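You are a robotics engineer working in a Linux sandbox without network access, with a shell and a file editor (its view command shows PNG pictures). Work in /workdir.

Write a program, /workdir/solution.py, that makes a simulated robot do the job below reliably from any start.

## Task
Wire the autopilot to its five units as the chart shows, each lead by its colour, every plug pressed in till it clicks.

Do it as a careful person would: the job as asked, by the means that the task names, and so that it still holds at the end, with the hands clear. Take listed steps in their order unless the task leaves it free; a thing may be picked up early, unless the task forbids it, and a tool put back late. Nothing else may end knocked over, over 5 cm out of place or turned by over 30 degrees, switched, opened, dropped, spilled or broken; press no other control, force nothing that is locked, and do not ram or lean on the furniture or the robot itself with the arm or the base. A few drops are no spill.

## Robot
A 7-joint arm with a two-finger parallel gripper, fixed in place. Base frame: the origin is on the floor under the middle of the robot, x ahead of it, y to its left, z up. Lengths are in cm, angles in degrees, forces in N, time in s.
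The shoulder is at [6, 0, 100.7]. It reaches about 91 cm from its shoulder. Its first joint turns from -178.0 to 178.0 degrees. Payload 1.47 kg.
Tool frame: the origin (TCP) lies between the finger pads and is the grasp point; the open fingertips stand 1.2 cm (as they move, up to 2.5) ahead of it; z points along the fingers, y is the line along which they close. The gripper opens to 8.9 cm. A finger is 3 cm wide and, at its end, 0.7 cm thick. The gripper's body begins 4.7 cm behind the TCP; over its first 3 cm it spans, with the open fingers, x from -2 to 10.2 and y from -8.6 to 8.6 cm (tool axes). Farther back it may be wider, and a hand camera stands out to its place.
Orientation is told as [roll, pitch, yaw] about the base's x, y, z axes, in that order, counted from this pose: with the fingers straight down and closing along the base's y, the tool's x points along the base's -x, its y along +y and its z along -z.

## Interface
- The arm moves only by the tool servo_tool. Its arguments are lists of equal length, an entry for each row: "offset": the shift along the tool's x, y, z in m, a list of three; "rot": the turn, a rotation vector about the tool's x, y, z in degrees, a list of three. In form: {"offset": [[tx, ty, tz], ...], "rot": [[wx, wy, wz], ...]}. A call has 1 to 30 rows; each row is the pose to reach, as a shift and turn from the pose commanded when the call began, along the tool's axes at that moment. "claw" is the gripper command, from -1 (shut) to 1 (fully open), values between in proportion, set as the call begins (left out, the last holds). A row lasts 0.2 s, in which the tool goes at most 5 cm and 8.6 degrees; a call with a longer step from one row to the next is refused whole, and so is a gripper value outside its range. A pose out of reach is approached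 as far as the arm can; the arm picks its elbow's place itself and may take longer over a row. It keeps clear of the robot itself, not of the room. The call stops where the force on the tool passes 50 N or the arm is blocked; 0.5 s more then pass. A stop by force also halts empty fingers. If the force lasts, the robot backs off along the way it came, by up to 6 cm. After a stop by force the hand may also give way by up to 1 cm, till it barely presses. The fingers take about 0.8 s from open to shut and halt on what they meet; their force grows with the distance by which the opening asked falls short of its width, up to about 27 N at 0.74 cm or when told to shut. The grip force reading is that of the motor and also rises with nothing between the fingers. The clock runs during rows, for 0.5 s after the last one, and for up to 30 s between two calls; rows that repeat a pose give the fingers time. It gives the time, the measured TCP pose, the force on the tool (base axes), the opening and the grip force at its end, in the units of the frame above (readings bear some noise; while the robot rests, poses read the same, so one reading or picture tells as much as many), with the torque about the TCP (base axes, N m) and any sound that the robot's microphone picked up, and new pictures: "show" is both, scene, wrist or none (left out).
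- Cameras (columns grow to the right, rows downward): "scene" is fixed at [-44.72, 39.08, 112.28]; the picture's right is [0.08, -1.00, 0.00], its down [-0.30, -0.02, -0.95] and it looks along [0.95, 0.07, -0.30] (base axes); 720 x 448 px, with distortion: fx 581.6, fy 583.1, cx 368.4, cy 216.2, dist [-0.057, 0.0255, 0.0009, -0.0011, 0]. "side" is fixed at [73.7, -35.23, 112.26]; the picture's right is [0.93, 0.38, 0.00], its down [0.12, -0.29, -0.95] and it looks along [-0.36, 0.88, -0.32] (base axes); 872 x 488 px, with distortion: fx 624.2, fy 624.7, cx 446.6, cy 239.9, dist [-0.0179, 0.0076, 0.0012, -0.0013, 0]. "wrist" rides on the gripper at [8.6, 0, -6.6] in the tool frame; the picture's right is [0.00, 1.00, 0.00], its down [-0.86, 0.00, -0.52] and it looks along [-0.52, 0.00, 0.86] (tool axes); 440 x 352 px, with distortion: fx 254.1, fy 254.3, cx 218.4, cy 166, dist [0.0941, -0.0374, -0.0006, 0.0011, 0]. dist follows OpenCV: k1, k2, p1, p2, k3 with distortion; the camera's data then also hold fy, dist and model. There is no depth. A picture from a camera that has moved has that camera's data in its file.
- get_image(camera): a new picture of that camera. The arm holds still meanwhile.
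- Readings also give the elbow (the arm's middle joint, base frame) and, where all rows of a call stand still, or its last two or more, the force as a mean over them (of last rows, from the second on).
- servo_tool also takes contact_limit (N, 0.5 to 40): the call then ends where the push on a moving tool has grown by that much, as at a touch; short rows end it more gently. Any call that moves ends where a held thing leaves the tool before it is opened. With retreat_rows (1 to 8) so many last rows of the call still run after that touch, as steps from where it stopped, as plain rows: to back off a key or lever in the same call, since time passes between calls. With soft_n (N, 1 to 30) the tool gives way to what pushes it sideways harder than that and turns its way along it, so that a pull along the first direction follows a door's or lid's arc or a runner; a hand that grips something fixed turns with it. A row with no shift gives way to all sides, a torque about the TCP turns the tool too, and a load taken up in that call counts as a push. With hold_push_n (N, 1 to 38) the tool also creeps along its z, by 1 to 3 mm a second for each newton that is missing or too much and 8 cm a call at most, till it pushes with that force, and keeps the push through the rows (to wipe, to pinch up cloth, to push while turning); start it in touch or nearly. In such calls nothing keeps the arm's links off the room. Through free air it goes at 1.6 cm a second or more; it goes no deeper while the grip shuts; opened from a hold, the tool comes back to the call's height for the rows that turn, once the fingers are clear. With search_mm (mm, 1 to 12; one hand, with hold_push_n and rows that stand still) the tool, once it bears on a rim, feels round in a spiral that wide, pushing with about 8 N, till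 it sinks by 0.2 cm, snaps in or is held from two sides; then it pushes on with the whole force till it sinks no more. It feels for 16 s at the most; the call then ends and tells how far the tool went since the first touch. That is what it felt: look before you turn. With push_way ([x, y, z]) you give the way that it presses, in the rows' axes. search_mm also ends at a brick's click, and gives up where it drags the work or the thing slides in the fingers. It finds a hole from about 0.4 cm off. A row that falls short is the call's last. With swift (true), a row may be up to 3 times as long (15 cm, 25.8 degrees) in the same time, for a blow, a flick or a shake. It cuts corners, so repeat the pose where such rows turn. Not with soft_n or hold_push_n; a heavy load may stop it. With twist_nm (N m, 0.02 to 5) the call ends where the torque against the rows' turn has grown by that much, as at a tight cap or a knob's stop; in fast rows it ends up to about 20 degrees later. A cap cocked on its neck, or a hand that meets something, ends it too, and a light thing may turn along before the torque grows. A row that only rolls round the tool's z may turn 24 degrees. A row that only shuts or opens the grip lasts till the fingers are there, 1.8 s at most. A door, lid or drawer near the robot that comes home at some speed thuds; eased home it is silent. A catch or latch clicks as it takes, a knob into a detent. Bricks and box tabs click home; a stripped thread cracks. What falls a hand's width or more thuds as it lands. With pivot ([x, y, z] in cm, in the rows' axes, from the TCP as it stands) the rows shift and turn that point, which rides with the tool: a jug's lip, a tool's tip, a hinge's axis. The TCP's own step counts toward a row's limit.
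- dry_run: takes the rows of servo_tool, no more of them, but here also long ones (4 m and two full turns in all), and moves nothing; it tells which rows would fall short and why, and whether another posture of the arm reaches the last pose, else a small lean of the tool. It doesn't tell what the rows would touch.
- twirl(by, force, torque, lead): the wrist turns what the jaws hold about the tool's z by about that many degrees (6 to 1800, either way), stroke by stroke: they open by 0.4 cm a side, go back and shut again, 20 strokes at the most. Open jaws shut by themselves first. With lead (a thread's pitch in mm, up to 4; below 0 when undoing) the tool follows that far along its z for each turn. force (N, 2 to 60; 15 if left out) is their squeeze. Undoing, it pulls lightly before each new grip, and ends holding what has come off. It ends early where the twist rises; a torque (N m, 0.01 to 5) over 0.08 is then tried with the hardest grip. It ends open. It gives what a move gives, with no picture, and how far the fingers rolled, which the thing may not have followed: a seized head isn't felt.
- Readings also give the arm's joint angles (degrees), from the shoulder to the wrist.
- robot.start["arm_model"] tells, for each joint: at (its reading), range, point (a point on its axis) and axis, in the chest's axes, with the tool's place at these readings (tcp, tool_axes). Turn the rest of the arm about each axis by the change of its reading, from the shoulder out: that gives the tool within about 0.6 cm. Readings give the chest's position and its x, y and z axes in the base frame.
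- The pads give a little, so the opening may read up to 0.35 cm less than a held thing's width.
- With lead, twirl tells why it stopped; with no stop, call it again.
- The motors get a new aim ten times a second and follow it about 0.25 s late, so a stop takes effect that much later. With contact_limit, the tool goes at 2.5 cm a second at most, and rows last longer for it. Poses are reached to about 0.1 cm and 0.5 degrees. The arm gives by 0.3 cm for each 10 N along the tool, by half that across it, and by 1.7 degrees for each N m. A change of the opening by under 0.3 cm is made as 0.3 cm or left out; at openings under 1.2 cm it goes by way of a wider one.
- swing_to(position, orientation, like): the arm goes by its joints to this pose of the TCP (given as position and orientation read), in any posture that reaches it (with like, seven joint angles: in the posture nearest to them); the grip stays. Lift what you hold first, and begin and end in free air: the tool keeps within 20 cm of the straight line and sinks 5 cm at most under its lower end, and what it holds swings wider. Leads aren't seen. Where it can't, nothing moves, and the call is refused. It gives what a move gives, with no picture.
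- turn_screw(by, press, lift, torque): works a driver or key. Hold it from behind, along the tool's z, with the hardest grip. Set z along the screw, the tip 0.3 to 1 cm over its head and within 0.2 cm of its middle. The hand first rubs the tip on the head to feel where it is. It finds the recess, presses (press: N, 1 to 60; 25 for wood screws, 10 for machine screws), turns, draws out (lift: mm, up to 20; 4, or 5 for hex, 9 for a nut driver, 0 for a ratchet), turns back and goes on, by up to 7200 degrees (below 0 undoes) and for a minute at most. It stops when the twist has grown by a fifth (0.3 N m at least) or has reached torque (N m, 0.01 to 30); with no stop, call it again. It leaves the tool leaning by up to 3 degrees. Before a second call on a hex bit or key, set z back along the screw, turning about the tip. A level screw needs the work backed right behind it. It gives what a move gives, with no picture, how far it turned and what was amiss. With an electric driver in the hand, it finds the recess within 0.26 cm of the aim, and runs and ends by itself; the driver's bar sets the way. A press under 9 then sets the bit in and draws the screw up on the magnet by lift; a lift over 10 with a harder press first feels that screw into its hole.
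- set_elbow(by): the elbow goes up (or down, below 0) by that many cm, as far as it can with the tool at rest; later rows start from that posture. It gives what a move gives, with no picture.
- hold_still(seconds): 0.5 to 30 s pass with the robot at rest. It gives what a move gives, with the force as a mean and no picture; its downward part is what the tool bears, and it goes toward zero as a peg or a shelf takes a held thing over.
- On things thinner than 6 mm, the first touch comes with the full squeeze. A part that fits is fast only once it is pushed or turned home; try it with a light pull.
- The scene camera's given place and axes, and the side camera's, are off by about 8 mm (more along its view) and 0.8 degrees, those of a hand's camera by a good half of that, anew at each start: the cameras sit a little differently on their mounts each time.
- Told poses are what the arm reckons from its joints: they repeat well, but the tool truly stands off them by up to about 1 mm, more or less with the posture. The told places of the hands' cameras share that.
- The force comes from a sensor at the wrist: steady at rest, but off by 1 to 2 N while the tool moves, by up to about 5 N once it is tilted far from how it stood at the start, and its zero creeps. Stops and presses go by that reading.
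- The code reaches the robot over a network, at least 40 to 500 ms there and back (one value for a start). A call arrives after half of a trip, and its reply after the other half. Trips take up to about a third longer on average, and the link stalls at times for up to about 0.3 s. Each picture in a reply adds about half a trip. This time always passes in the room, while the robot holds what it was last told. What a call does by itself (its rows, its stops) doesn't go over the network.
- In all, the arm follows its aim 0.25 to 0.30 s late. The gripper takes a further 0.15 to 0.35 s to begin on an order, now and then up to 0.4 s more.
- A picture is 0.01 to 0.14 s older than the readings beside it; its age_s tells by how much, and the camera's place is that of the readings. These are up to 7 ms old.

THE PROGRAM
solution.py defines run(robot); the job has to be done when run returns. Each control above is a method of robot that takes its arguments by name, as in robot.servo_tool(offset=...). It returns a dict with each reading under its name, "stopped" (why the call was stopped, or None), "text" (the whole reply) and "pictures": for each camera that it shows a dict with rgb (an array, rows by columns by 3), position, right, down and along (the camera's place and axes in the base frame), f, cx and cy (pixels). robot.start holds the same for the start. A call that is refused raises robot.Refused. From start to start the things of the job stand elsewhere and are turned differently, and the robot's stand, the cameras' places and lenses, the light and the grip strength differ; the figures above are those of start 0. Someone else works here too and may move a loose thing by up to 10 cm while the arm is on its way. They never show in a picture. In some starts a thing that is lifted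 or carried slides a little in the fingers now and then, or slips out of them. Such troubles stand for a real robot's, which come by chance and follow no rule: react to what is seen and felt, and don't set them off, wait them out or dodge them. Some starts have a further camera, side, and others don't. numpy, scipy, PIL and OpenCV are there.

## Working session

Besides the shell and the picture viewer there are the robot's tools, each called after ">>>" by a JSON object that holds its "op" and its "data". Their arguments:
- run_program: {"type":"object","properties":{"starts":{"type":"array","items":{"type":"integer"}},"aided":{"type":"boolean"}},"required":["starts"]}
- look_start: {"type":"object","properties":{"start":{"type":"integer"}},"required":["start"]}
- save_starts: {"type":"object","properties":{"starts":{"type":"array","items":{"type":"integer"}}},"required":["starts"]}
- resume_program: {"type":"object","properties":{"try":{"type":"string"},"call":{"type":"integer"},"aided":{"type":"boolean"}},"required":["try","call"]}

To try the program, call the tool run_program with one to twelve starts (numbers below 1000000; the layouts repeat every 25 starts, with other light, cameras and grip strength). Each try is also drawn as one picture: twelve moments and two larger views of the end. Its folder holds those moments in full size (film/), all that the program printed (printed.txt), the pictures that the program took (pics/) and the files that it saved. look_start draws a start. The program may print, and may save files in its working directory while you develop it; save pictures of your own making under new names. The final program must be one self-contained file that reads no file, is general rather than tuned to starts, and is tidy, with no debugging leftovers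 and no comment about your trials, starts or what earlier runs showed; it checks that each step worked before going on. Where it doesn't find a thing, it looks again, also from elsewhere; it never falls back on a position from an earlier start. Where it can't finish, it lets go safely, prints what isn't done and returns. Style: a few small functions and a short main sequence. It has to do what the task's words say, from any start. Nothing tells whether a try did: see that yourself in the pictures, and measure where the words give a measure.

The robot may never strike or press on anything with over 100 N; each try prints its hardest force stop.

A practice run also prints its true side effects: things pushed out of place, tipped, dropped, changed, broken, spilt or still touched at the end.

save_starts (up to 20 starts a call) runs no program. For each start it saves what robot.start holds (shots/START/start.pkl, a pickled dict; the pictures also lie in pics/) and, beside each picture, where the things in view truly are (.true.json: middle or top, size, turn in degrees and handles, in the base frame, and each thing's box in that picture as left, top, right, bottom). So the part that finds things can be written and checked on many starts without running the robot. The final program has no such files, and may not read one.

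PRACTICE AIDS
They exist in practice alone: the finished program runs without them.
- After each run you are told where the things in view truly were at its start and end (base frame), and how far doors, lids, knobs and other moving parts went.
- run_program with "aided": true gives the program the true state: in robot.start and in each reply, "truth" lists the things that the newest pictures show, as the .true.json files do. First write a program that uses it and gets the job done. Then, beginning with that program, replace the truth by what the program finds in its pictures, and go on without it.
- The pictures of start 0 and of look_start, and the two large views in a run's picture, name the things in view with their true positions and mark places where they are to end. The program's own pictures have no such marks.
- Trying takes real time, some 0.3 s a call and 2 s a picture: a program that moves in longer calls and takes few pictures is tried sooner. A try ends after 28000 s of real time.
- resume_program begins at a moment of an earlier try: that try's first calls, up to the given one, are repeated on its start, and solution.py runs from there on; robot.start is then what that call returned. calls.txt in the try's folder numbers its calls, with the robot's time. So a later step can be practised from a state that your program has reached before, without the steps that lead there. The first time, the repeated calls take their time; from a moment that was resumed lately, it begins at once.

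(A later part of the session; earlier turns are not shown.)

View /workdir/dev/m_scene0.png

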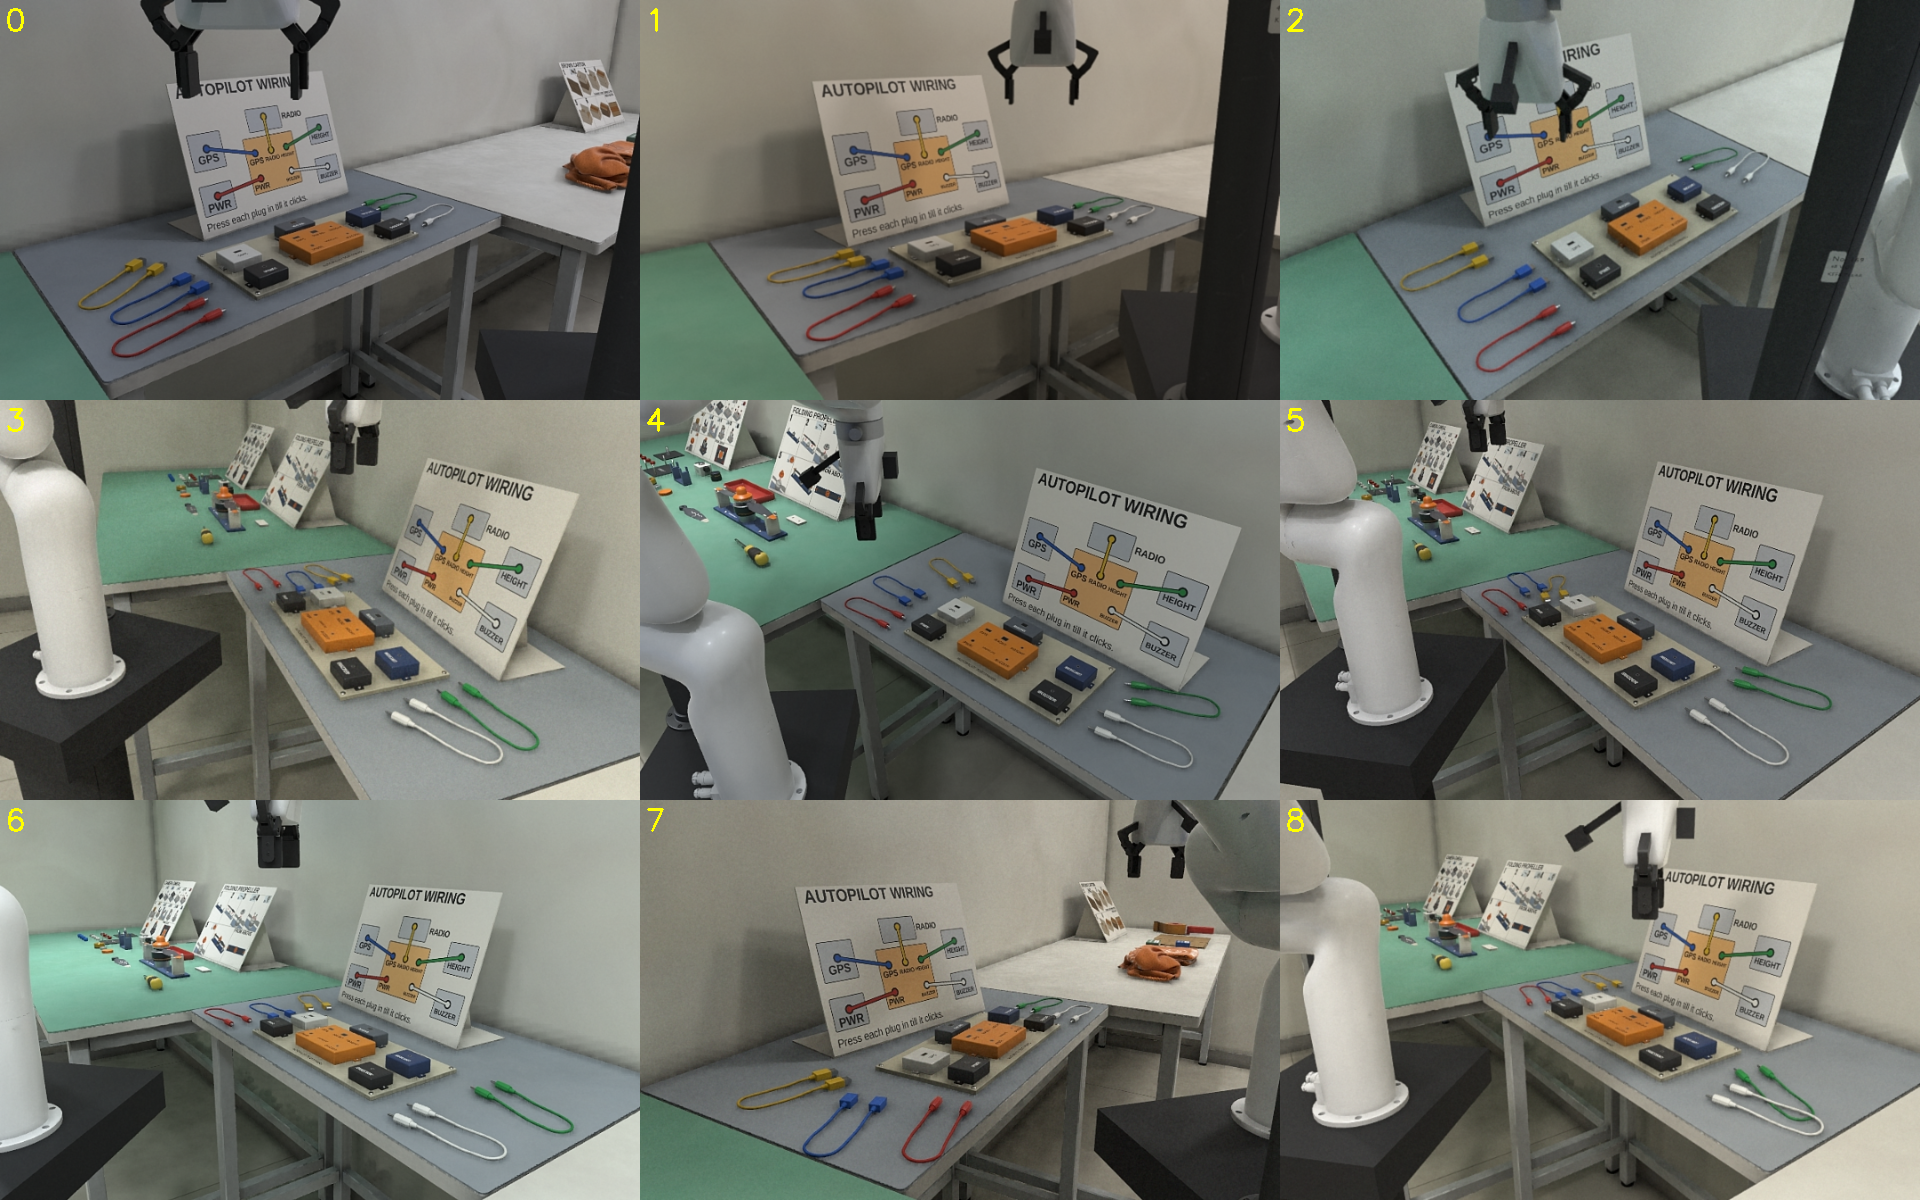

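View /workdir/dev/m_side0.png

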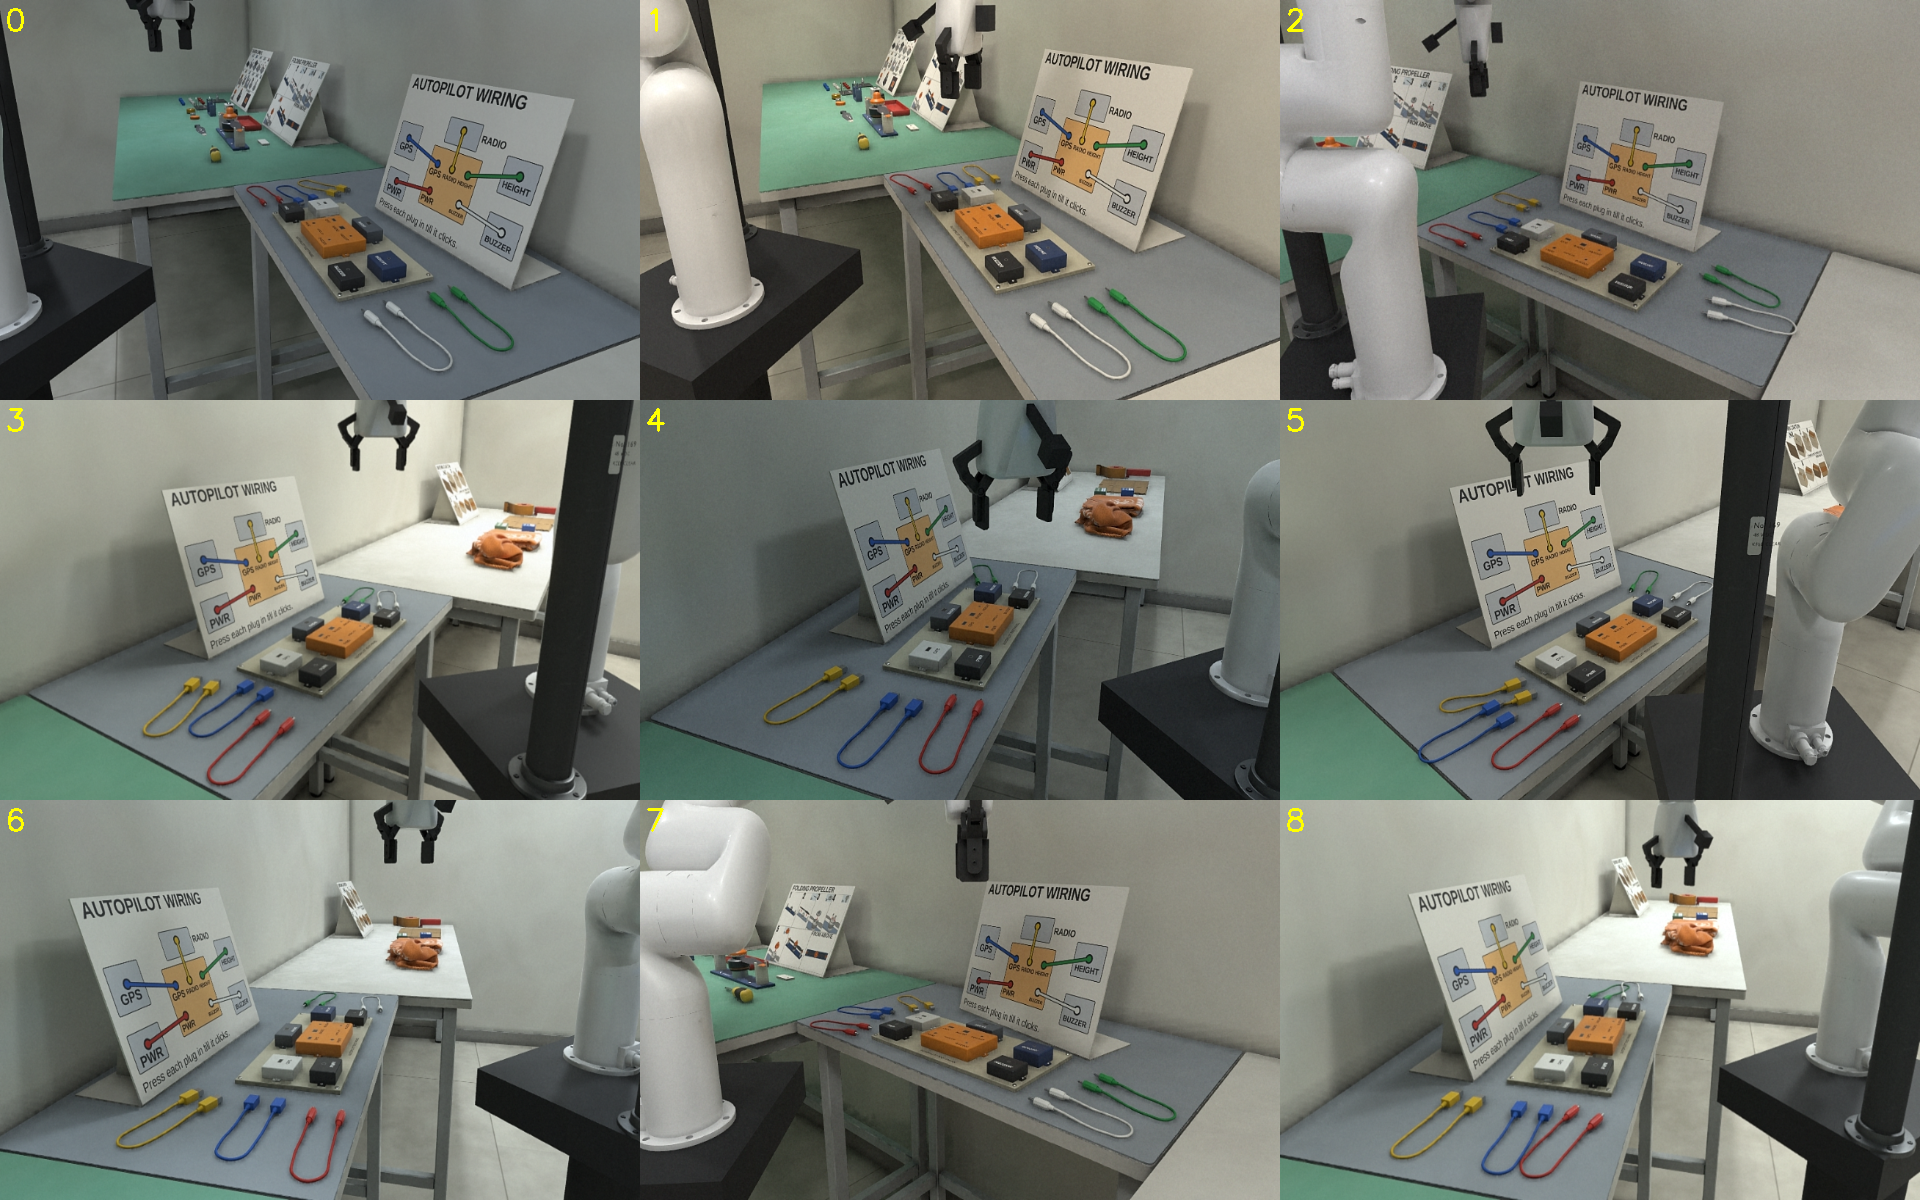

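View /workdir/dev/m_scene1.png

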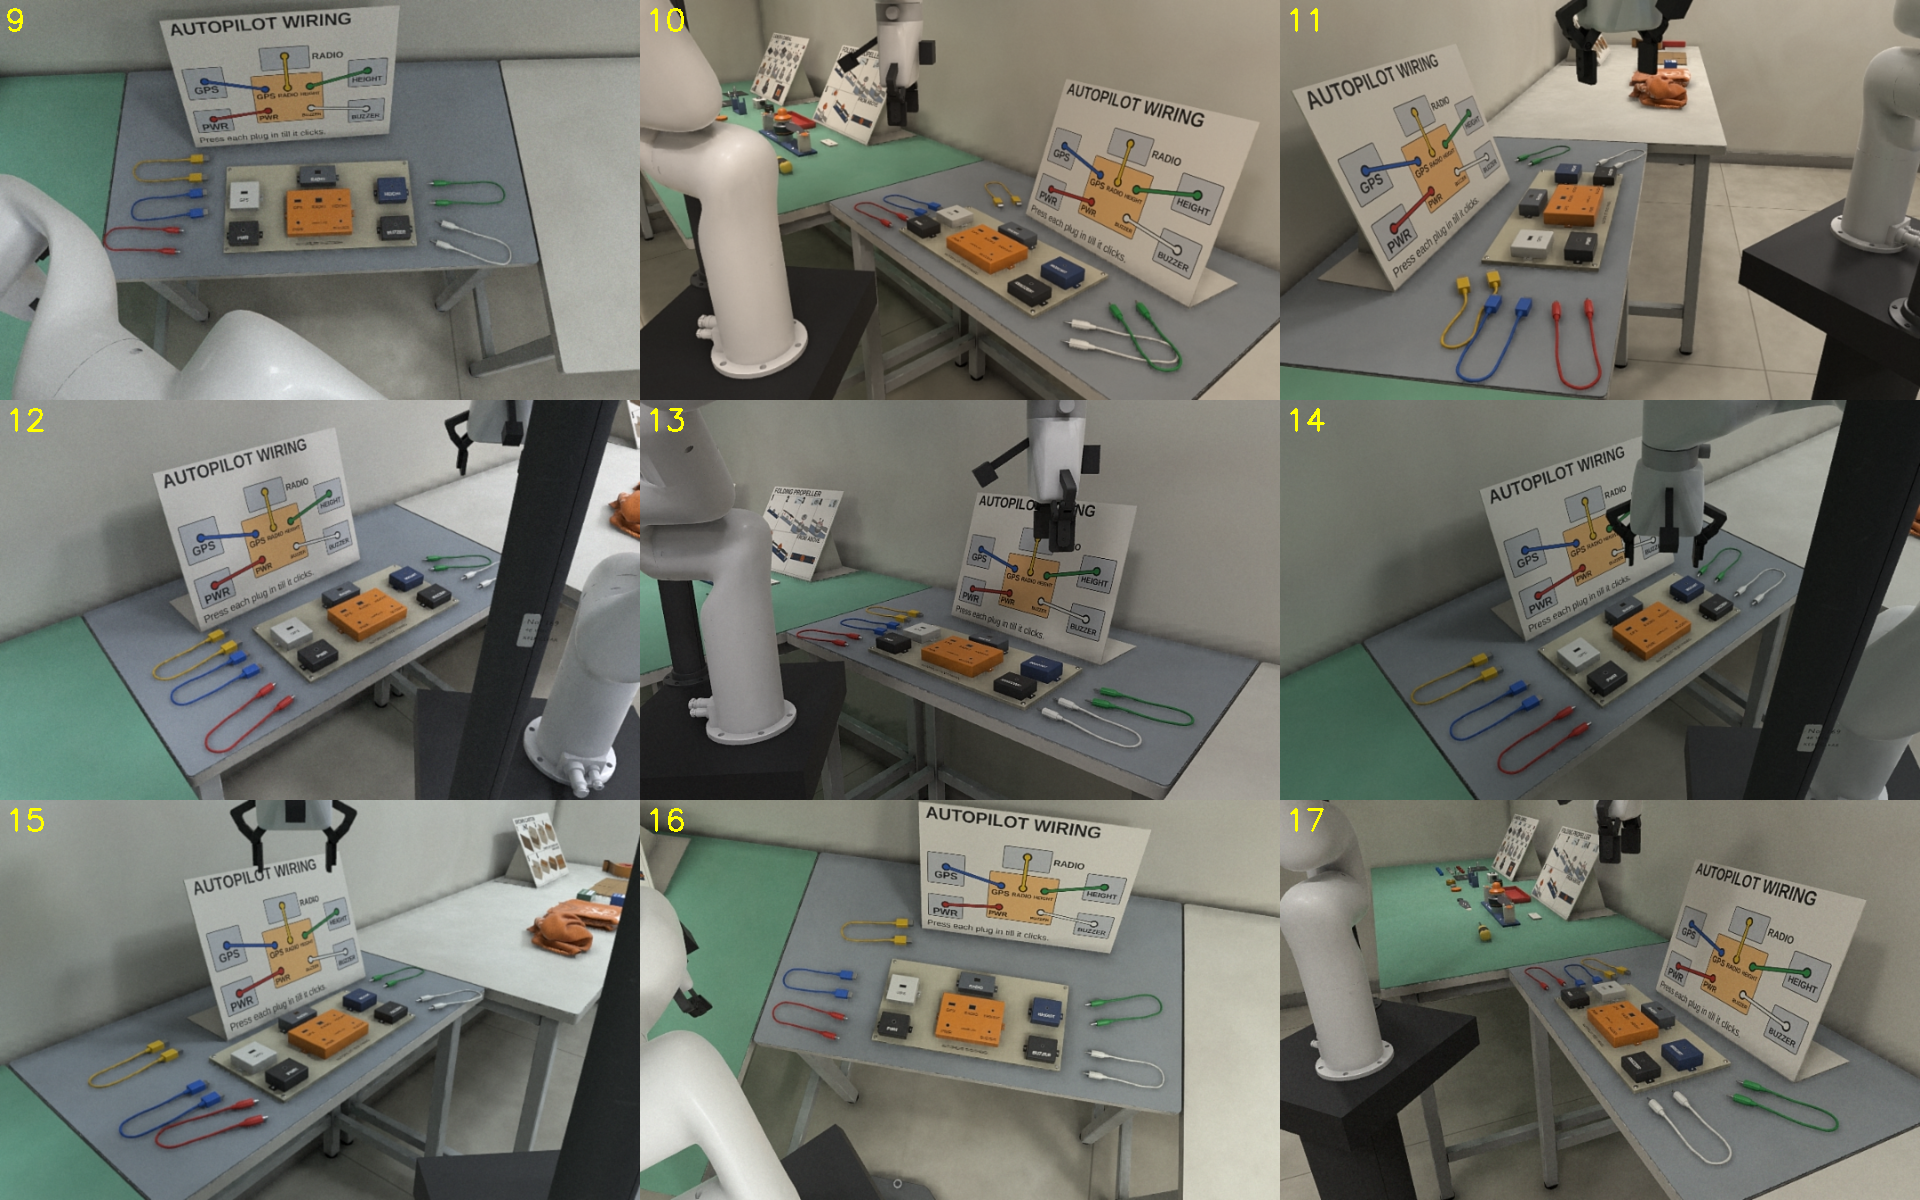

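```bash
cd /workdir; cat > dev/lay.py <<'E'
import json,glob,numpy as np,cv2
ims=[]
col=dict(red=(0,0,255),blue=(255,0,0),yellow=(0,200,220),green=(0,160,0),white=(120,120,120))
for s in range(25):
    T={}
    for f in glob.glob(f'shots/{s}/pics/*.true.json'):
        for t in json.load(open(f))['things']:
            T[(t['name'],tuple(t['centre']))]=t
    im=np.full((380,380,3),255,np.uint8)
    P=lambda p:(int(300-p[1]*3),int(320-p[0]*3))
    cv2.circle(im,P((6,0)),5,(0,0,0),-1)
    out=[]
    for (n,c),t in sorted(T.items()):
        k=col.get(n.split()[0],(0,0,0))
        if 'corners' in t: cv2.polylines(im,[np.array([P(p) for p in t['corners']])],True,k,1)
        else:
            cv2.circle(im,P(c),3,k,-1); out.append((n[:3],c,t.get('yaw'),t.get('tilt')))
    cv2.putText(im,str(s),(5,30),0,1,(0,0,0),2);ims.append(im)
    print(s,len(T),sorted({n for n,c in T}-{a+b for a in col for b in(' lead',' plug')}),[(o[0],o[1][2],o[2],o[3]) for o in out])
cv2.imwrite('dev/lay.png',np.vstack([np.hstack(ims[i:i+5]) for i in range(0,25,5)]))
E
python3 dev/lay.py
```

```text
0 15 [] [('blu', 73.6, -124.0, 90), ('blu', 73.6, -124.0, 90), ('gre', 73.6, 47.0, 90), ('gre', 73.6, 47.0, 90), ('red', 73.6, -130.0, 90), ('red', 73.6, -130.0, 90), ('whi', 73.6, 56.0, 90), ('whi', 73.6, 56.0, 90), ('yel', 73.6, -106.0, 90), ('yel', 73.6, -106.0, 90)]
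1 16 ['wiring chart'] [('blu', 73.6, -134.0, 90), ('blu', 73.6, -134.0, 90), ('gre', 73.6, 52.0, 90), ('gre', 73.6, 52.0, 90), ('red', 73.6, -123.0, 90), ('red', 73.6, -123.0, 90), ('whi', 73.6, 58.0, 90), ('whi', 73.6, 58.0, 90), ('wir', 87.5, -39.0, 0), ('yel', 73.6, -136.0, 90), ('yel', 73.6, -136.0, 90)]
2 16 ['wiring chart'] [('blu', 73.6, -135.0, 90), ('blu', 73.6, -135.0, 90), ('gre', 73.6, 35.0, 90), ('gre', 73.6, 35.0, 90), ('red', 73.6, -138.0, 90), ('red', 73.6, -138.0, 90), ('whi', 73.6, 58.0, 90), ('whi', 73.6, 58.0, 90), ('wir', 87.5, -50.0, 0), ('yel', 73.6, -139.0, 90), ('yel', 73.6, -139.0, 90)]
3 16 ['wiring chart'] [('blu', 73.6, -137.0, 90), ('blu', 73.6, -138.0, 90), ('gre', 73.6, 55.0, 90), ('gre', 73.6, 55.0, 90), ('red', 73.6, -132.0, 90), ('red', 73.6, -132.0, 90), ('whi', 73.6, 71.0, 90), ('whi', 73.6, 71.0, 90), ('wir', 87.5, -46.0, 0), ('yel', 73.6, -120.0, 90), ('yel', 73.6, -121.0, 90)]
4 15 [] [('blu', 73.6, -138.0, 90), ('blu', 73.6, -138.0, 90), ('gre', 73.6, 73.0, 90), ('gre', 73.6, 73.0, 90), ('red', 73.6, -132.0, 90), ('red', 73.6, -132.0, 90), ('whi', 73.6, 55.0, 90), ('whi', 73.6, 55.0, 90), ('yel', 73.6, -151.0, 90), ('yel', 73.6, -151.0, 90)]
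5 15 [] [('blu', 73.6, -140.0, 90), ('blu', 73.6, -140.0, 90), ('gre', 73.6, 69.0, 90), ('gre', 73.6, 69.0, 90), ('red', 73.6, -137.0, 90), ('red', 73.6, -137.0, 90), ('whi', 73.6, 49.0, 90), ('whi', 73.6, 49.0, 90), ('yel', 73.6, -150.0, 90), ('yel', 73.6, -150.0, 90)]
6 15 [] [('blu', 73.6, -135.0, 90), ('blu', 73.6, -135.0, 90), ('gre', 73.6, 39.0, 90), ('gre', 73.6, 39.0, 90), ('red', 73.6, -133.0, 90), ('red', 73.6, -133.0, 90), ('whi', 73.6, 55.0, 90), ('whi', 73.6, 55.0, 90), ('yel', 73.6, -154.0, 90), ('yel', 73.6, -154.0, 90)]
7 15 [] [('blu', 73.6, -119.0, 90), ('blu', 73.6, -119.0, 90), ('gre', 73.6, 35.0, 90), ('gre', 73.6, 35.0, 90), ('red', 73.6, -123.0, 90), ('red', 73.6, -123.0, 90), ('whi', 73.6, 43.0, 90), ('whi', 73.6, 43.0, 90), ('yel', 73.6, -155.0, 90), ('yel', 73.6, -155.0, 90)]
8 16 ['wiring chart'] [('blu', 73.6, -134.0, 90), ('blu', 73.6, -134.0, 90), ('gre', 73.6, 26.0, 90), ('gre', 73.6, 26.0, 90), ('red', 73.6, -153.0, 90), ('red', 73.6, -153.0, 90), ('whi', 73.6, 60.0, 90), ('whi', 73.6, 58.0, 89), ('wir', 87.5, -48.0, 0), ('yel', 73.6, -143.0, 90), ('yel', 73.6, -143.0, 90)]
9 15 [] [('blu', 73.6, -130.0, 90), ('blu', 73.6, -130.0, 90), ('gre', 73.6, 44.0, 90), ('gre', 73.6, 44.0, 90), ('red', 73.6, -141.0, 90), ('red', 73.6, -141.0, 90), ('whi', 73.6, 24.0, 90), ('whi', 73.6, 24.0, 90), ('yel', 73.6, -135.0, 90), ('yel', 73.6, -135.0, 90)]
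10 16 ['wiring chart'] [('blu', 73.6, -123.0, 90), ('blu', 73.6, -123.0, 90), ('gre', 73.6, 15.0, 88), ('gre', 73.6, 14.0, 90), ('red', 73.6, -131.0, 90), ('red', 73.6, -131.0, 90), ('whi', 73.6, 77.0, 90), ('whi', 73.6, 78.0, 90), ('wir', 87.5, -52.0, 0), ('yel', 73.6, -161.0, 90), ('yel', 73.6, -161.0, 90)]
11 16 ['wiring chart'] [('blu', 73.6, -136.0, 90), ('blu', 73.6, -136.0, 90), ('gre', 73.6, 15.0, 90), ('gre', 73.6, 15.0, 90), ('red', 73.6, -121.0, 90), ('red', 73.6, -121.0, 90), ('whi', 73.6, 17.0, 90), ('whi', 73.6, 17.0, 90), ('wir', 87.5, -51.0, 0), ('yel', 73.6, -107.0, 90), ('yel', 73.6, -107.0, 90)]
12 15 [] [('blu', 73.6, -135.0, 90), ('blu', 73.6, -135.0, 90), ('gre', 73.6, 18.0, 90), ('gre', 73.6, 18.0, 90), ('red', 73.6, -126.0, 90), ('red', 73.6, -126.0, 90), ('whi', 73.6, 44.0, 90), ('whi', 73.6, 44.0, 90), ('yel', 73.6, -131.0, 90), ('yel', 73.6, -131.0, 90)]
13 16 ['wiring chart'] [('blu', 73.6, -126.0, 90), ('blu', 73.6, -126.0, 90), ('gre', 73.6, 56.0, 90), ('gre', 73.6, 56.0, 90), ('red', 73.6, -123.0, 90), ('red', 73.6, -123.0, 90), ('whi', 73.6, 42.0, 90), ('whi', 73.6, 42.0, 90), ('wir', 87.5, -51.0, 0), ('yel', 73.6, -130.0, 90), ('yel', 73.6, -130.0, 90)]
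14 16 ['wiring chart'] [('blu', 73.6, -140.0, 90), ('blu', 73.6, -140.0, 90), ('gre', 73.6, 59.0, 90), ('gre', 73.6, 59.0, 90), ('red', 73.6, -138.0, 90), ('red', 73.6, -138.0, 90), ('whi', 73.6, 51.0, 90), ('whi', 73.6, 51.0, 90), ('wir', 87.5, -46.0, 0), ('yel', 73.6, -142.0, 90), ('yel', 73.6, -142.0, 90)]
15 16 ['wiring chart'] [('blu', 73.6, -141.0, 90), ('blu', 73.6, -141.0, 90), ('gre', 73.6, 38.0, 90), ('gre', 73.6, 38.0, 90), ('red', 73.6, -159.0, 90), ('red', 73.6, -159.0, 90), ('whi', 73.6, 24.0, 90), ('whi', 73.6, 24.0, 90), ('wir', 87.5, -46.0, 0), ('yel', 73.6, -135.0, 90), ('yel', 73.6, -135.0, 90)]
16 16 ['cross screwdriver'] [('blu', 73.6, -133.0, 90), ('blu', 73.6, -133.0, 90), ('cro', 74.5, 130.0, 0), ('gre', 73.6, 65.0, 90), ('gre', 73.6, 65.0, 90), ('red', 73.6, -142.0, 90), ('red', 73.6, -142.0, 90), ('whi', 73.6, 44.0, 90), ('whi', 73.6, 44.0, 90), ('yel', 73.6, -127.0, 90), ('yel', 73.6, -127.0, 90)]
17 16 ['wiring chart'] [('blu', 73.6, -136.0, 90), ('blu', 73.6, -136.0, 90), ('gre', 73.6, 77.0, 90), ('gre', 73.6, 77.0, 90), ('red', 73.6, -130.0, 90), ('red', 73.6, -130.0, 90), ('whi', 73.6, 47.0, 90), ('whi', 73.6, 47.0, 90), ('wir', 87.5, -42.0, 0), ('yel', 73.6, -123.0, 90), ('yel', 73.6, -118.0, 90)]
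18 16 ['wiring chart'] [('blu', 73.6, -130.0, 90), ('blu', 73.6, -130.0, 90), ('gre', 73.6, 36.0, 90), ('gre', 73.6, 36.0, 90), ('red', 73.6, -120.0, 90), ('red', 73.6, -120.0, 90), ('whi', 73.6, 25.0, 90), ('whi', 73.6, 25.0, 90), ('wir', 87.5, -52.0, 0), ('yel', 73.6, -164.0, 90), ('yel', 73.6, -164.0, 90)]
19 15 [] [('blu', 73.6, -133.0, 90), ('blu', 73.6, -133.0, 90), ('gre', 73.6, 75.0, 90), ('gre', 73.6, 75.0, 90), ('red', 73.6, -130.0, 90), ('red', 73.6, -130.0, 90), ('whi', 73.6, 60.0, 90), ('whi', 73.6, 60.0, 90), ('yel', 73.6, -112.0, 90), ('yel', 73.6, -112.0, 90)]
20 15 [] [('blu', 73.6, -135.0, 90), ('blu', 73.6, -135.0, 90), ('gre', 73.6, 63.0, 90), ('gre', 73.6, 63.0, 90), ('red', 73.6, -139.0, 90), ('red', 73.6, -139.0, 90), ('whi', 73.6, 39.0, 90), ('whi', 73.6, 39.0, 90), ('yel', 73.6, -124.0, 90), ('yel', 73.6, -124.0, 90)]
21 15 [] [('blu', 73.6, -135.0, 90), ('blu', 73.6, -135.0, 90), ('gre', 73.6, 49.0, 90), ('gre', 73.6, 49.0, 90), ('red', 73.6, -127.0, 90), ('red', 73.6, -127.0, 90), ('whi', 73.6, 58.0, 90), ('whi', 73.6, 58.0, 90), ('yel', 73.6, -133.0, 90), ('yel', 73.6, -133.0, 90)]
22 16 ['wiring chart'] [('blu', 73.6, -124.0, 90), ('blu', 73.6, -124.0, 90), ('gre', 73.6, 50.0, 90), ('gre', 73.6, 50.0, 90), ('red', 73.6, -133.0, 90), ('red', 73.6, -133.0, 90), ('whi', 73.6, 43.0, 90), ('whi', 73.6, 43.0, 90), ('wir', 87.5, -45.0, 0), ('yel', 73.6, -141.0, 90), ('yel', 73.6, -141.0, 90)]
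23 16 ['wiring chart'] [('blu', 73.6, -126.0, 90), ('blu', 73.6, -126.0, 90), ('gre', 73.6, 70.0, 90), ('gre', 73.6, 70.0, 90), ('red', 73.6, -126.0, 90), ('red', 73.6, -126.0, 90), ('whi', 73.6, 45.0, 90), ('whi', 73.6, 45.0, 90), ('wir', 87.5, -39.0, 0), ('yel', 73.6, -170.0, 90), ('yel', 73.6, -170.0, 90)]
24 16 ['wiring chart'] [('blu', 73.6, -136.0, 90), ('blu', 73.6, -136.0, 90), ('gre', 73.6, 30.0, 90), ('gre', 73.6, 32.0, 90), ('red', 73.6, -148.0, 90), ('red', 73.6, -148.0, 90), ('whi', 73.6, 64.0, 90), ('whi', 73.6, 57.0, 90), ('wir', 87.5, -35.0, 0), ('yel', 73.6, -149.0, 90), ('yel', 73.6, -149.0, 90)]
```

View /workdir/dev/lay.png

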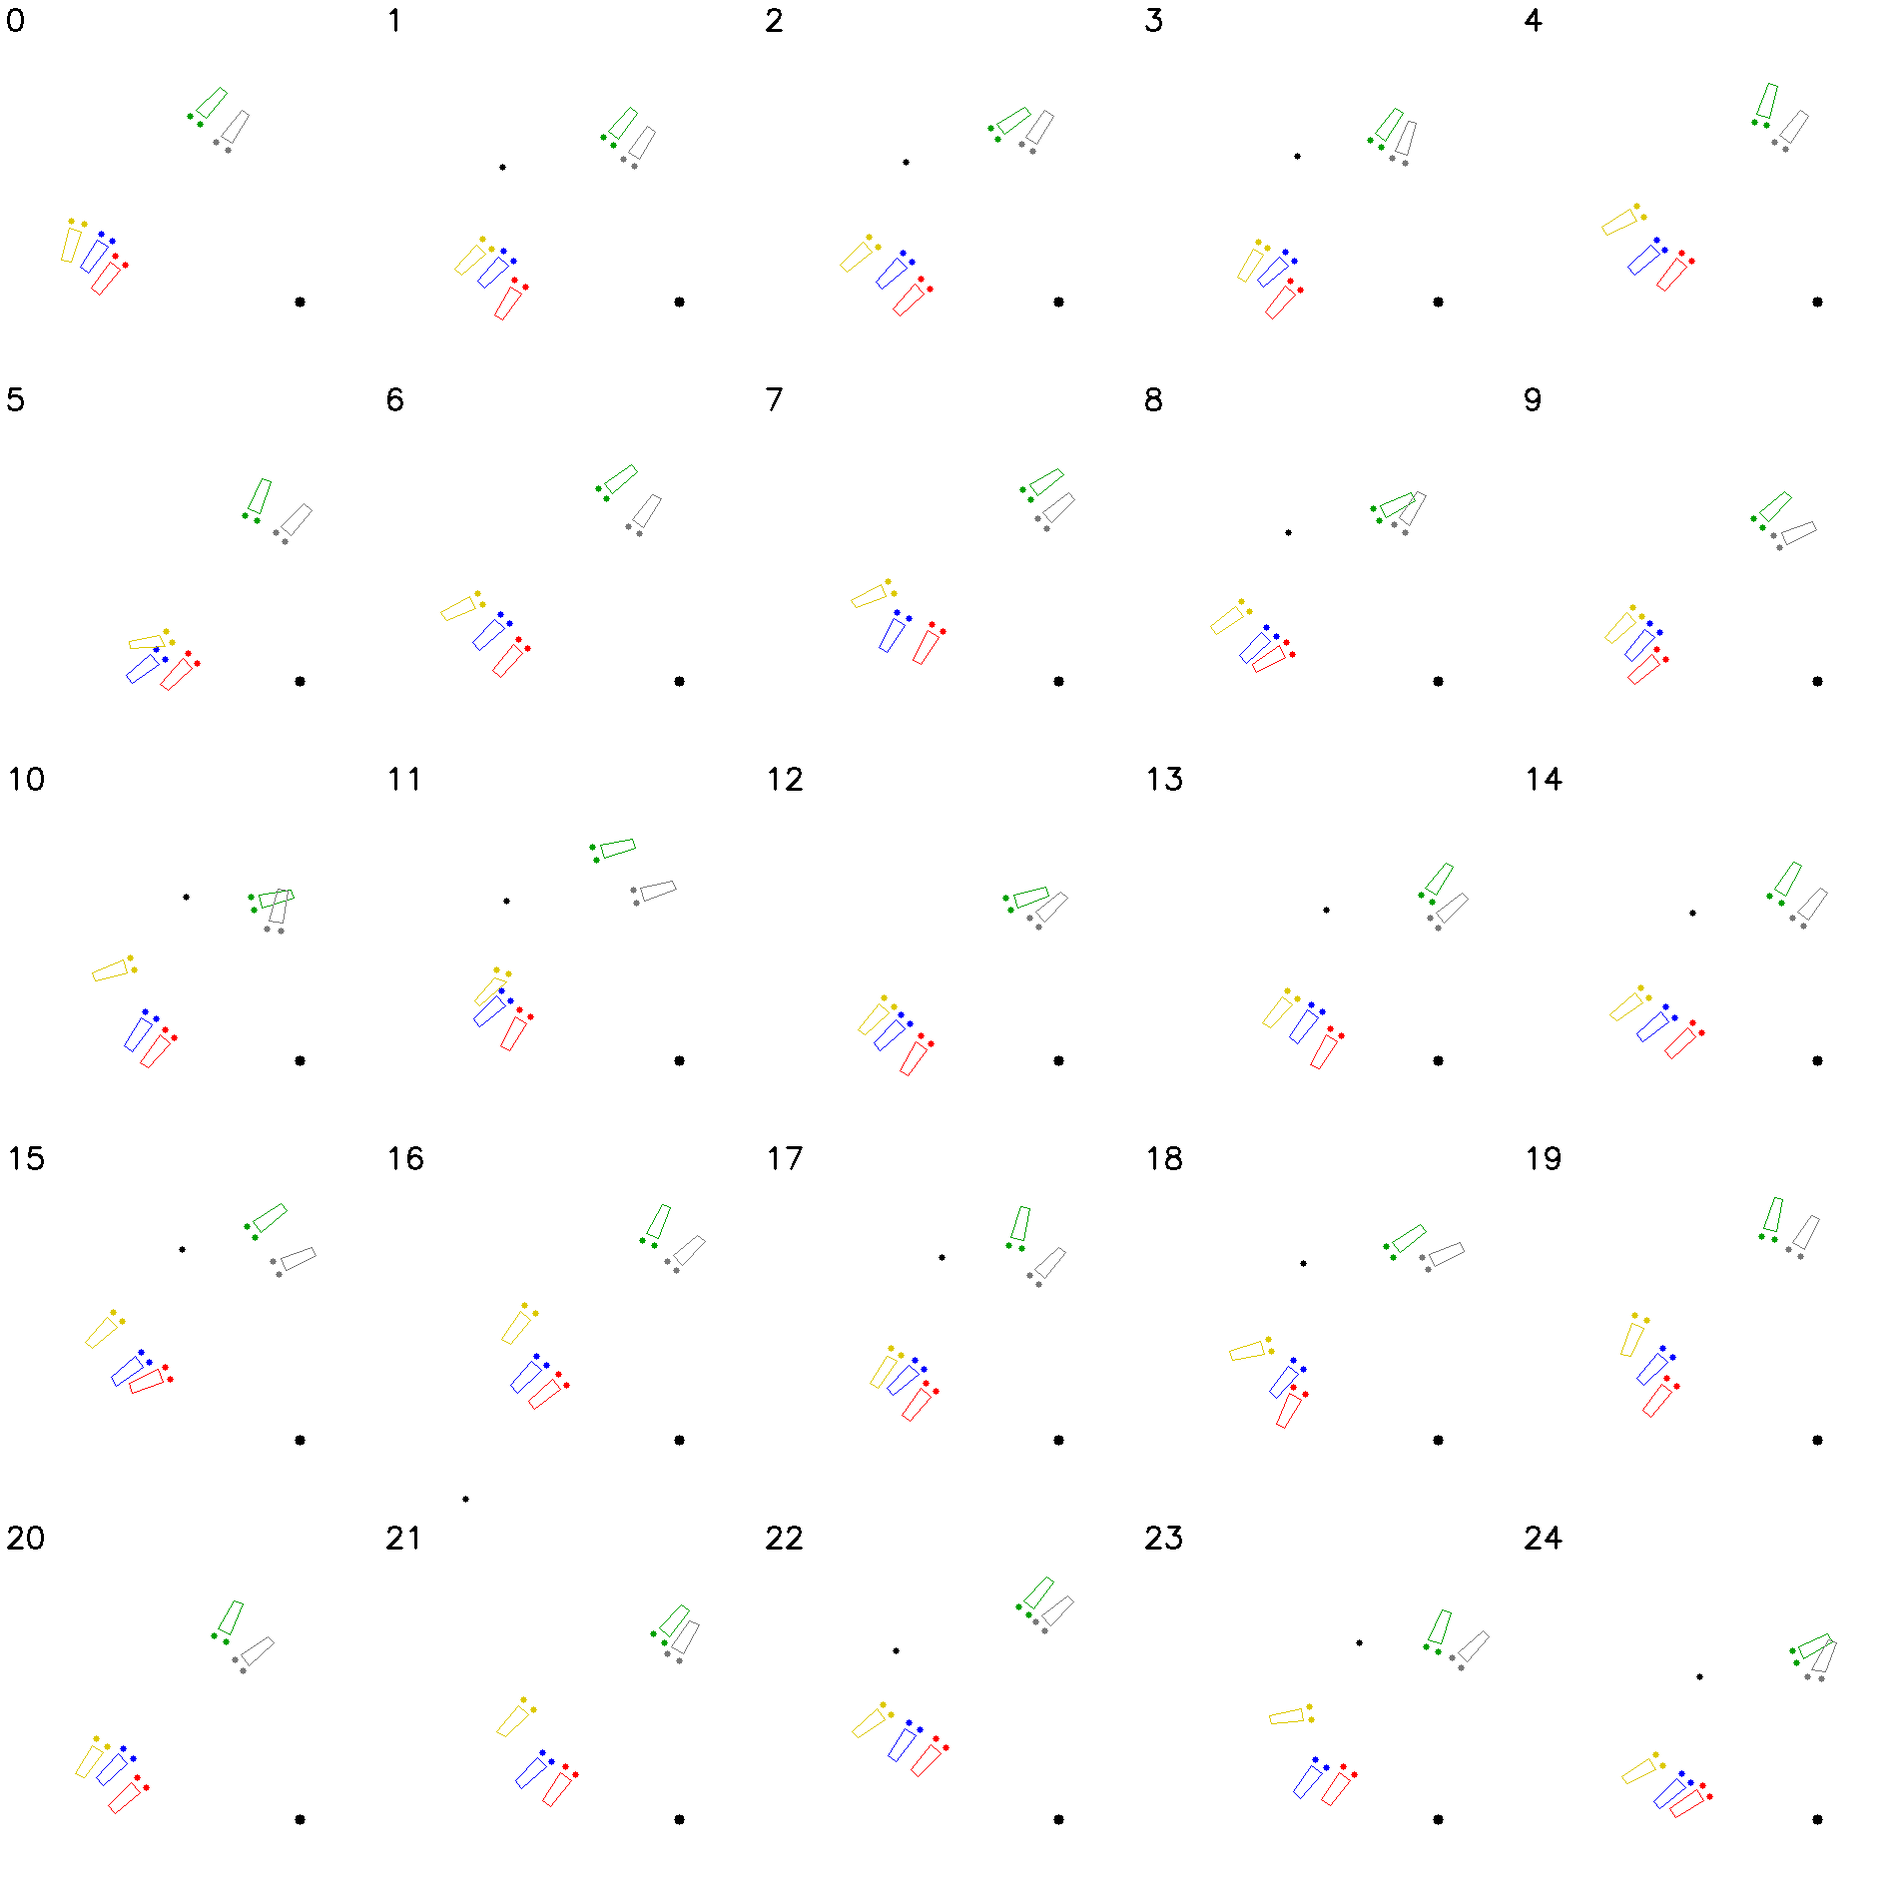

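```bash
cd /workdir; cat > dev/base.py <<'E'
import numpy as np, cv2, pickle
from scipy.spatial.transform import Rotation as Rot
R0=np.diag([-1.,1,-1])
def pose_of(r):
    return np.array(r['position'],float), Rot.from_euler('xyz',r['orientation'],degrees=True).as_matrix()@R0
def Rz(a): return Rot.from_euler('z',a,degrees=True).as_matrix()
def Ry(a): return Rot.from_euler('y',a,degrees=True).as_matrix()
def Rx(a): return Rot.from_euler('x',a,degrees=True).as_matrix()
def tool(yaw,tilt=0):
    # yaw: heading of tool -x ; tilt>0: camera goes up, fingers swing toward the camera's side
    return Rz(yaw)@R0@Ry(tilt)
class Arm:
    def __init__(s,robot):
        s.r=robot; s.last=robot.start; s.p,s.R=pose_of(s.last); s.log=[]
    def go(s,p=None,R=None,step=4.0,turn=7.0,**kw):
        p=s.p if p is None else np.array(p,float); R=s.R if R is None else R
        while True:
            d=s.R.T@(p-s.p); w=Rot.from_matrix(s.R.T@R).as_rotvec(degrees=True)
            n=max(1,int(np.ceil(max(np.linalg.norm(d)/step,np.linalg.norm(w)/turn))))
            m=min(n,30); f=np.arange(1,m+1)[:,None]/n
            k=dict(kw)
            if m<n: k.pop('show',None)
            r=s.r.servo_tool(offset=(f*d/100).tolist(),rot=(f*w).tolist(),**k)
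            s.last=r; s.p,s.R=pose_of(r)
            if m==n or r['stopped']: return r
    def shot(s,name='',cam='wrist'):
        r=s.r.get_image(camera=cam)
        s.log.append(dict(name=name,pic=r['pictures'][cam],p=s.p,R=s.R,width=s.last['width'],truth=r.get('truth')))
        return r
    def save(s,fn='log.pkl'): pickle.dump(s.log,open(fn,'wb'))
E
cat > dev/e1.py <<'E'
def run(robot):
    a=Arm(robot)
    ex=np.array([np.cos(np.radians(48)),np.sin(np.radians(48)),0]); ey=np.array([-ex[1],ex[0],0]); C=np.array([42,45,75.]);up=np.array([0,0,1.])
    def view(t,d,yaw,tilt,name):
        R=tool(yaw,tilt); al=R@np.array([-.517,0,.856]); cam=t-al*d
        p=cam-R@np.array([8.6,0,-6.6])
        r=a.go(p,R); print(name,np.round(p,1),r['text']); r=a.shot(name); print(r['text'])
    view(C,32,48,15,'over')
    view(C,17,48,20,'ap')
    view(C+ey*13,17,48,20,'left')
    view(C-ey*13,17,48,20,'right')
    view(np.array([22,62,73.6]),15,48,15,'redblue')
    view(np.array([30,71,73.6]),15,48,15,'yel')
    a.go(a.p+up*10)
    view(np.array([62,30,73.6]),15,48,15,'gw')
    a.save()
E
cat dev/base.py dev/e1.py > solution.py
```

```text
(no output)
```

>>> {"op": "run_program", "data": {"starts": [0], "aided": true}}

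```text
start 0: the program ran to its end; ended at 25 s after 15 calls; force stops 0; side effects: none; picture: runs/003_start0/film.png
truly, at the start (base frame, cm): red lead middle [13.0, 65.5, 73.3]; red plug middle [18.3, 58.3, 73.6], turned -130.0 degrees; red plug middle [21.1, 61.6, 73.6], turned -130.0 degrees; blue lead middle [20.2, 69.3, 73.3]; blue plug middle [26.1, 62.6, 73.6], turned -124.0 degrees; blue plug middle [28.6, 66.2, 73.6], turned -124.0 degrees; yellow lead middle [23.9, 76.6, 73.3]; yellow plug middle [31.8, 72.0, 73.6], turned -106.0 degrees; yellow plug middle [33.0, 76.2, 73.6], turned -106.0 degrees; green lead middle [73.1, 28.7, 73.3]; green plug middle [65.1, 33.1, 73.6], turned 47.0 degrees; green plug middle [68.0, 36.4, 73.6], turned 47.0 degrees; white lead middle [65.2, 20.8, 73.3]; white plug middle [56.6, 24.0, 73.6], turned 56.0 degrees; white plug middle [59.1, 27.7, 73.6], turned 56.0 degrees
truly, at the end (base frame, cm): red lead middle [13.0, 65.5, 73.3]; red plug middle [18.3, 58.3, 73.6], turned -130.0 degrees; red plug middle [21.1, 61.6, 73.6], turned -130.0 degrees; blue lead middle [20.2, 69.3, 73.3]; blue plug middle [26.1, 62.6, 73.6], turned -124.0 degrees; blue plug middle [28.6, 66.2, 73.6], turned -124.0 degrees; yellow lead middle [23.9, 76.6, 73.3]; yellow plug middle [31.8, 72.0, 73.6], turned -106.0 degrees; yellow plug middle [33.0, 76.2, 73.6], turned -106.0 degrees; green lead middle [73.1, 28.7, 73.3]; green plug middle [65.1, 33.1, 73.6], turned 47.0 degrees; green plug middle [68.0, 36.4, 73.6], turned 47.0 degrees; white lead middle [65.2, 20.8, 73.3]; white plug middle [56.6, 24.0, 73.6], turned 56.0 degrees; white plug middle [59.1, 27.7, 73.6], turned 56.0 degrees; wiring chart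 middle [64.9, 59.4, 87.5], turned -40.0 degrees
.0], [0.0, 1.0, 0.0], [0.0, 0.0, 1.0]]
taken
left [34.  55.6 82.5] clock: 9.1
position: [34.04, 55.63, 82.44]
orientation: [0.1, 20.0, 48.3]
wrist_force: [-0.1, 0.0, 0.1]
moment: [-0.01, -0.01, 0.0]
width: 8.87
finger_force: 0.0
joint angles: [57.3, 61.7, 9.9, 44.6, -3.5, 93.5, -164.3]
elbow: [20.49, 24.31, 110.08]
joints allow a turn about the tool's z of: [350.0, -10.0]
chest position: [-0.0, 0.0, 100.7]
chest axes: [[1.0, 0.0, 0.0], [0.0, 1.0, 0.0], [0.0, 0.0, 1.0]]
taken
right [53.4 38.2 82.5] clock: 12.0
position: [53.31, 38.17, 82.6]
orientation: [0.2, 20.0, 48.0]
wrist_force: [-0.3, 0.1, 0.1]
moment: [0.0, -0.04, 0.01]
width: 8.87
finger_force: 0.0
joint angles: [22.8, 61.0, 36.9, 52.9, -31.2, 94.5, -175.5]
elbow: [30.3, 13.61, 111.19]
joints allow a turn about the tool's z of: [360.0, 0.0]
chest position: [-0.0, 0.0, 100.7]
chest axes: [[1.0, -0.0001, 0.0], [0.0001, 1.0, 0.0], [0.0, 0.0, 1.0]]
taken
redblue [23.6 63.8 79.4] clock: 15.9
position: [23.71, 63.71, 79.26]
orientation: [-0.4, 15.1, 47.8]
wrist_force: [0.1, 0.0, 0.1]
moment: [0.01, 0.0, -0.01]
width: 8.87
finger_force: 0.0
joint angles: [63.4, 76.0, 37.3, 28.2, -28.8, 94.4, -147.9]
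elbow: [16.3, 27.79, 103.79]
joints allow a turn about the tool's z of: [330.0, -30.0]
chest position: [-0.0, 0.0, 100.7]
chest axes: [[1.0, 0.0001, -0.0001], [-0.0001, 1.0, 0.0], [0.0001, 0.0, 1.0]]
taken
yel [31.6 72.8 79.4] clock: 17.6
position: [23.79, 63.81, 79.18]
orientation: [-0.3, 15.1, 47.8]
wrist_force: [0.0, -0.2, 0.0]
moment: [0.03, 0.0, -0.01]
width: 8.87
finger_force: 0.0
joint angles: [64.5, 77.2, 36.5, 25.2, -28.2, 95.4, -148.6]
elbow: [15.91, 27.99, 103.1]
out of reach, approached as far as the arm can: row 1 (row 1: the arm is stretched; short by 2.9 cm and 0.0 degrees)
joints allow a turn about the tool's z of: [330.0, -20.0]
chest position: [-0.0, 0.0, 100.7]
chest axes: [[1.0, 0.0, 0.0], [0.0, 1.0, 0.0], [0.0, 0.0, 1.0]]
taken
gw [63.6 31.8 79.4] clock: 24.1
position: [60.81, 33.95, 79.64]
orientation: [0.1, 15.0, 48.1]
wrist_force: [0.1, -0.2, 0.0]
moment: [0.03, 0.02, -0.01]
width: 8.87
finger_force: 0.0
joint angles: [10.3, 84.6, 87.8, 42.3, -83.4, 107.5, -175.2]
elbow: [33.81, 10.4, 103.2]
out of reach, approached as far as the arm can: row 13 (row 13: joint 7 at its end (1 is at the shoulder); short by 3.4 cm and 0.0 degrees)
joints allow a turn about the tool's z of: [350.0, 0.0]
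chest position: [-0.0, 0.0, 100.7]
chest axes: [[1.0, 0.0, 0.0], [0.0, 1.0, 0.0], [0.0, 0.0, 1.0]]
taken
```

```bash
cd /workdir; ls -R runs/003_start0 | head -60; cat runs/003_start0/calls.txt | cut -c1-200; cat > dev/show.py <<'E'
import pickle,cv2,numpy as np,sys
L=pickle.load(open(sys.argv[1],'rb')); sc=float(sys.argv[2]); nc=int(sys.argv[3]); idx=[int(i) for i in sys.argv[4:]] or range(len(L))
ims=[]
for i in idx:
    im=np.ascontiguousarray(L[i]['pic']['rgb'][:,:,::-1]); im=cv2.resize(im,(int(440*sc),int(352*sc)),interpolation=cv2.INTER_CUBIC)
    cv2.putText(im,f"{i} {L[i]['name']}",(5,18),0,.6,(0,255,255),2); ims.append(im)
while len(ims)%nc: ims.append(np.zeros_like(ims[0]))
cv2.imwrite('dev/v.png',np.vstack([np.hstack(ims[i:i+nc]) for i in range(0,len(ims),nc)]))
E
python3 dev/show.py runs/003_start0/log.pkl 2 2 0 1 2 3
```

```text
runs/003_start0:
calls.txt
film
film.png
log.pkl
pics
printed.txt
solution.py

runs/003_start0/film:
00_0s.png
01_0s.png
02_6s.png
03_6s.png
04_12s.png
05_12s.png
06_18s.png
07_18s.png
08_24s.png
09_24s.png
10_25s.png
11_25s.png

runs/003_start0/pics:
000_scene.json
000_scene.png
000_side.json
000_side.png
000_wrist.json
000_wrist.png
002_wrist.json
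002_wrist.png
005_wrist.json
005_wrist.png
007_wrist.json
007_wrist.png
010_wrist.json
010_wrist.png
012_wrist.json
012_wrist.png
015_wrist.json
015_wrist.png
019_wrist.json
019_wrist.png
1 3.0 s servo_tool
2 3.3 s get_image
3 6.0 s servo_tool
4 6.5 s get_image
5 9.1 s servo_tool
6 9.6 s get_image
7 12.0 s servo_tool
8 12.5 s get_image
9 15.9 s servo_tool
10 16.3 s get_image
11 17.6 s servo_tool
12 18.0 s get_image
13 19.4 s servo_tool
14 24.1 s servo_tool
15 24.5 s get_image
```

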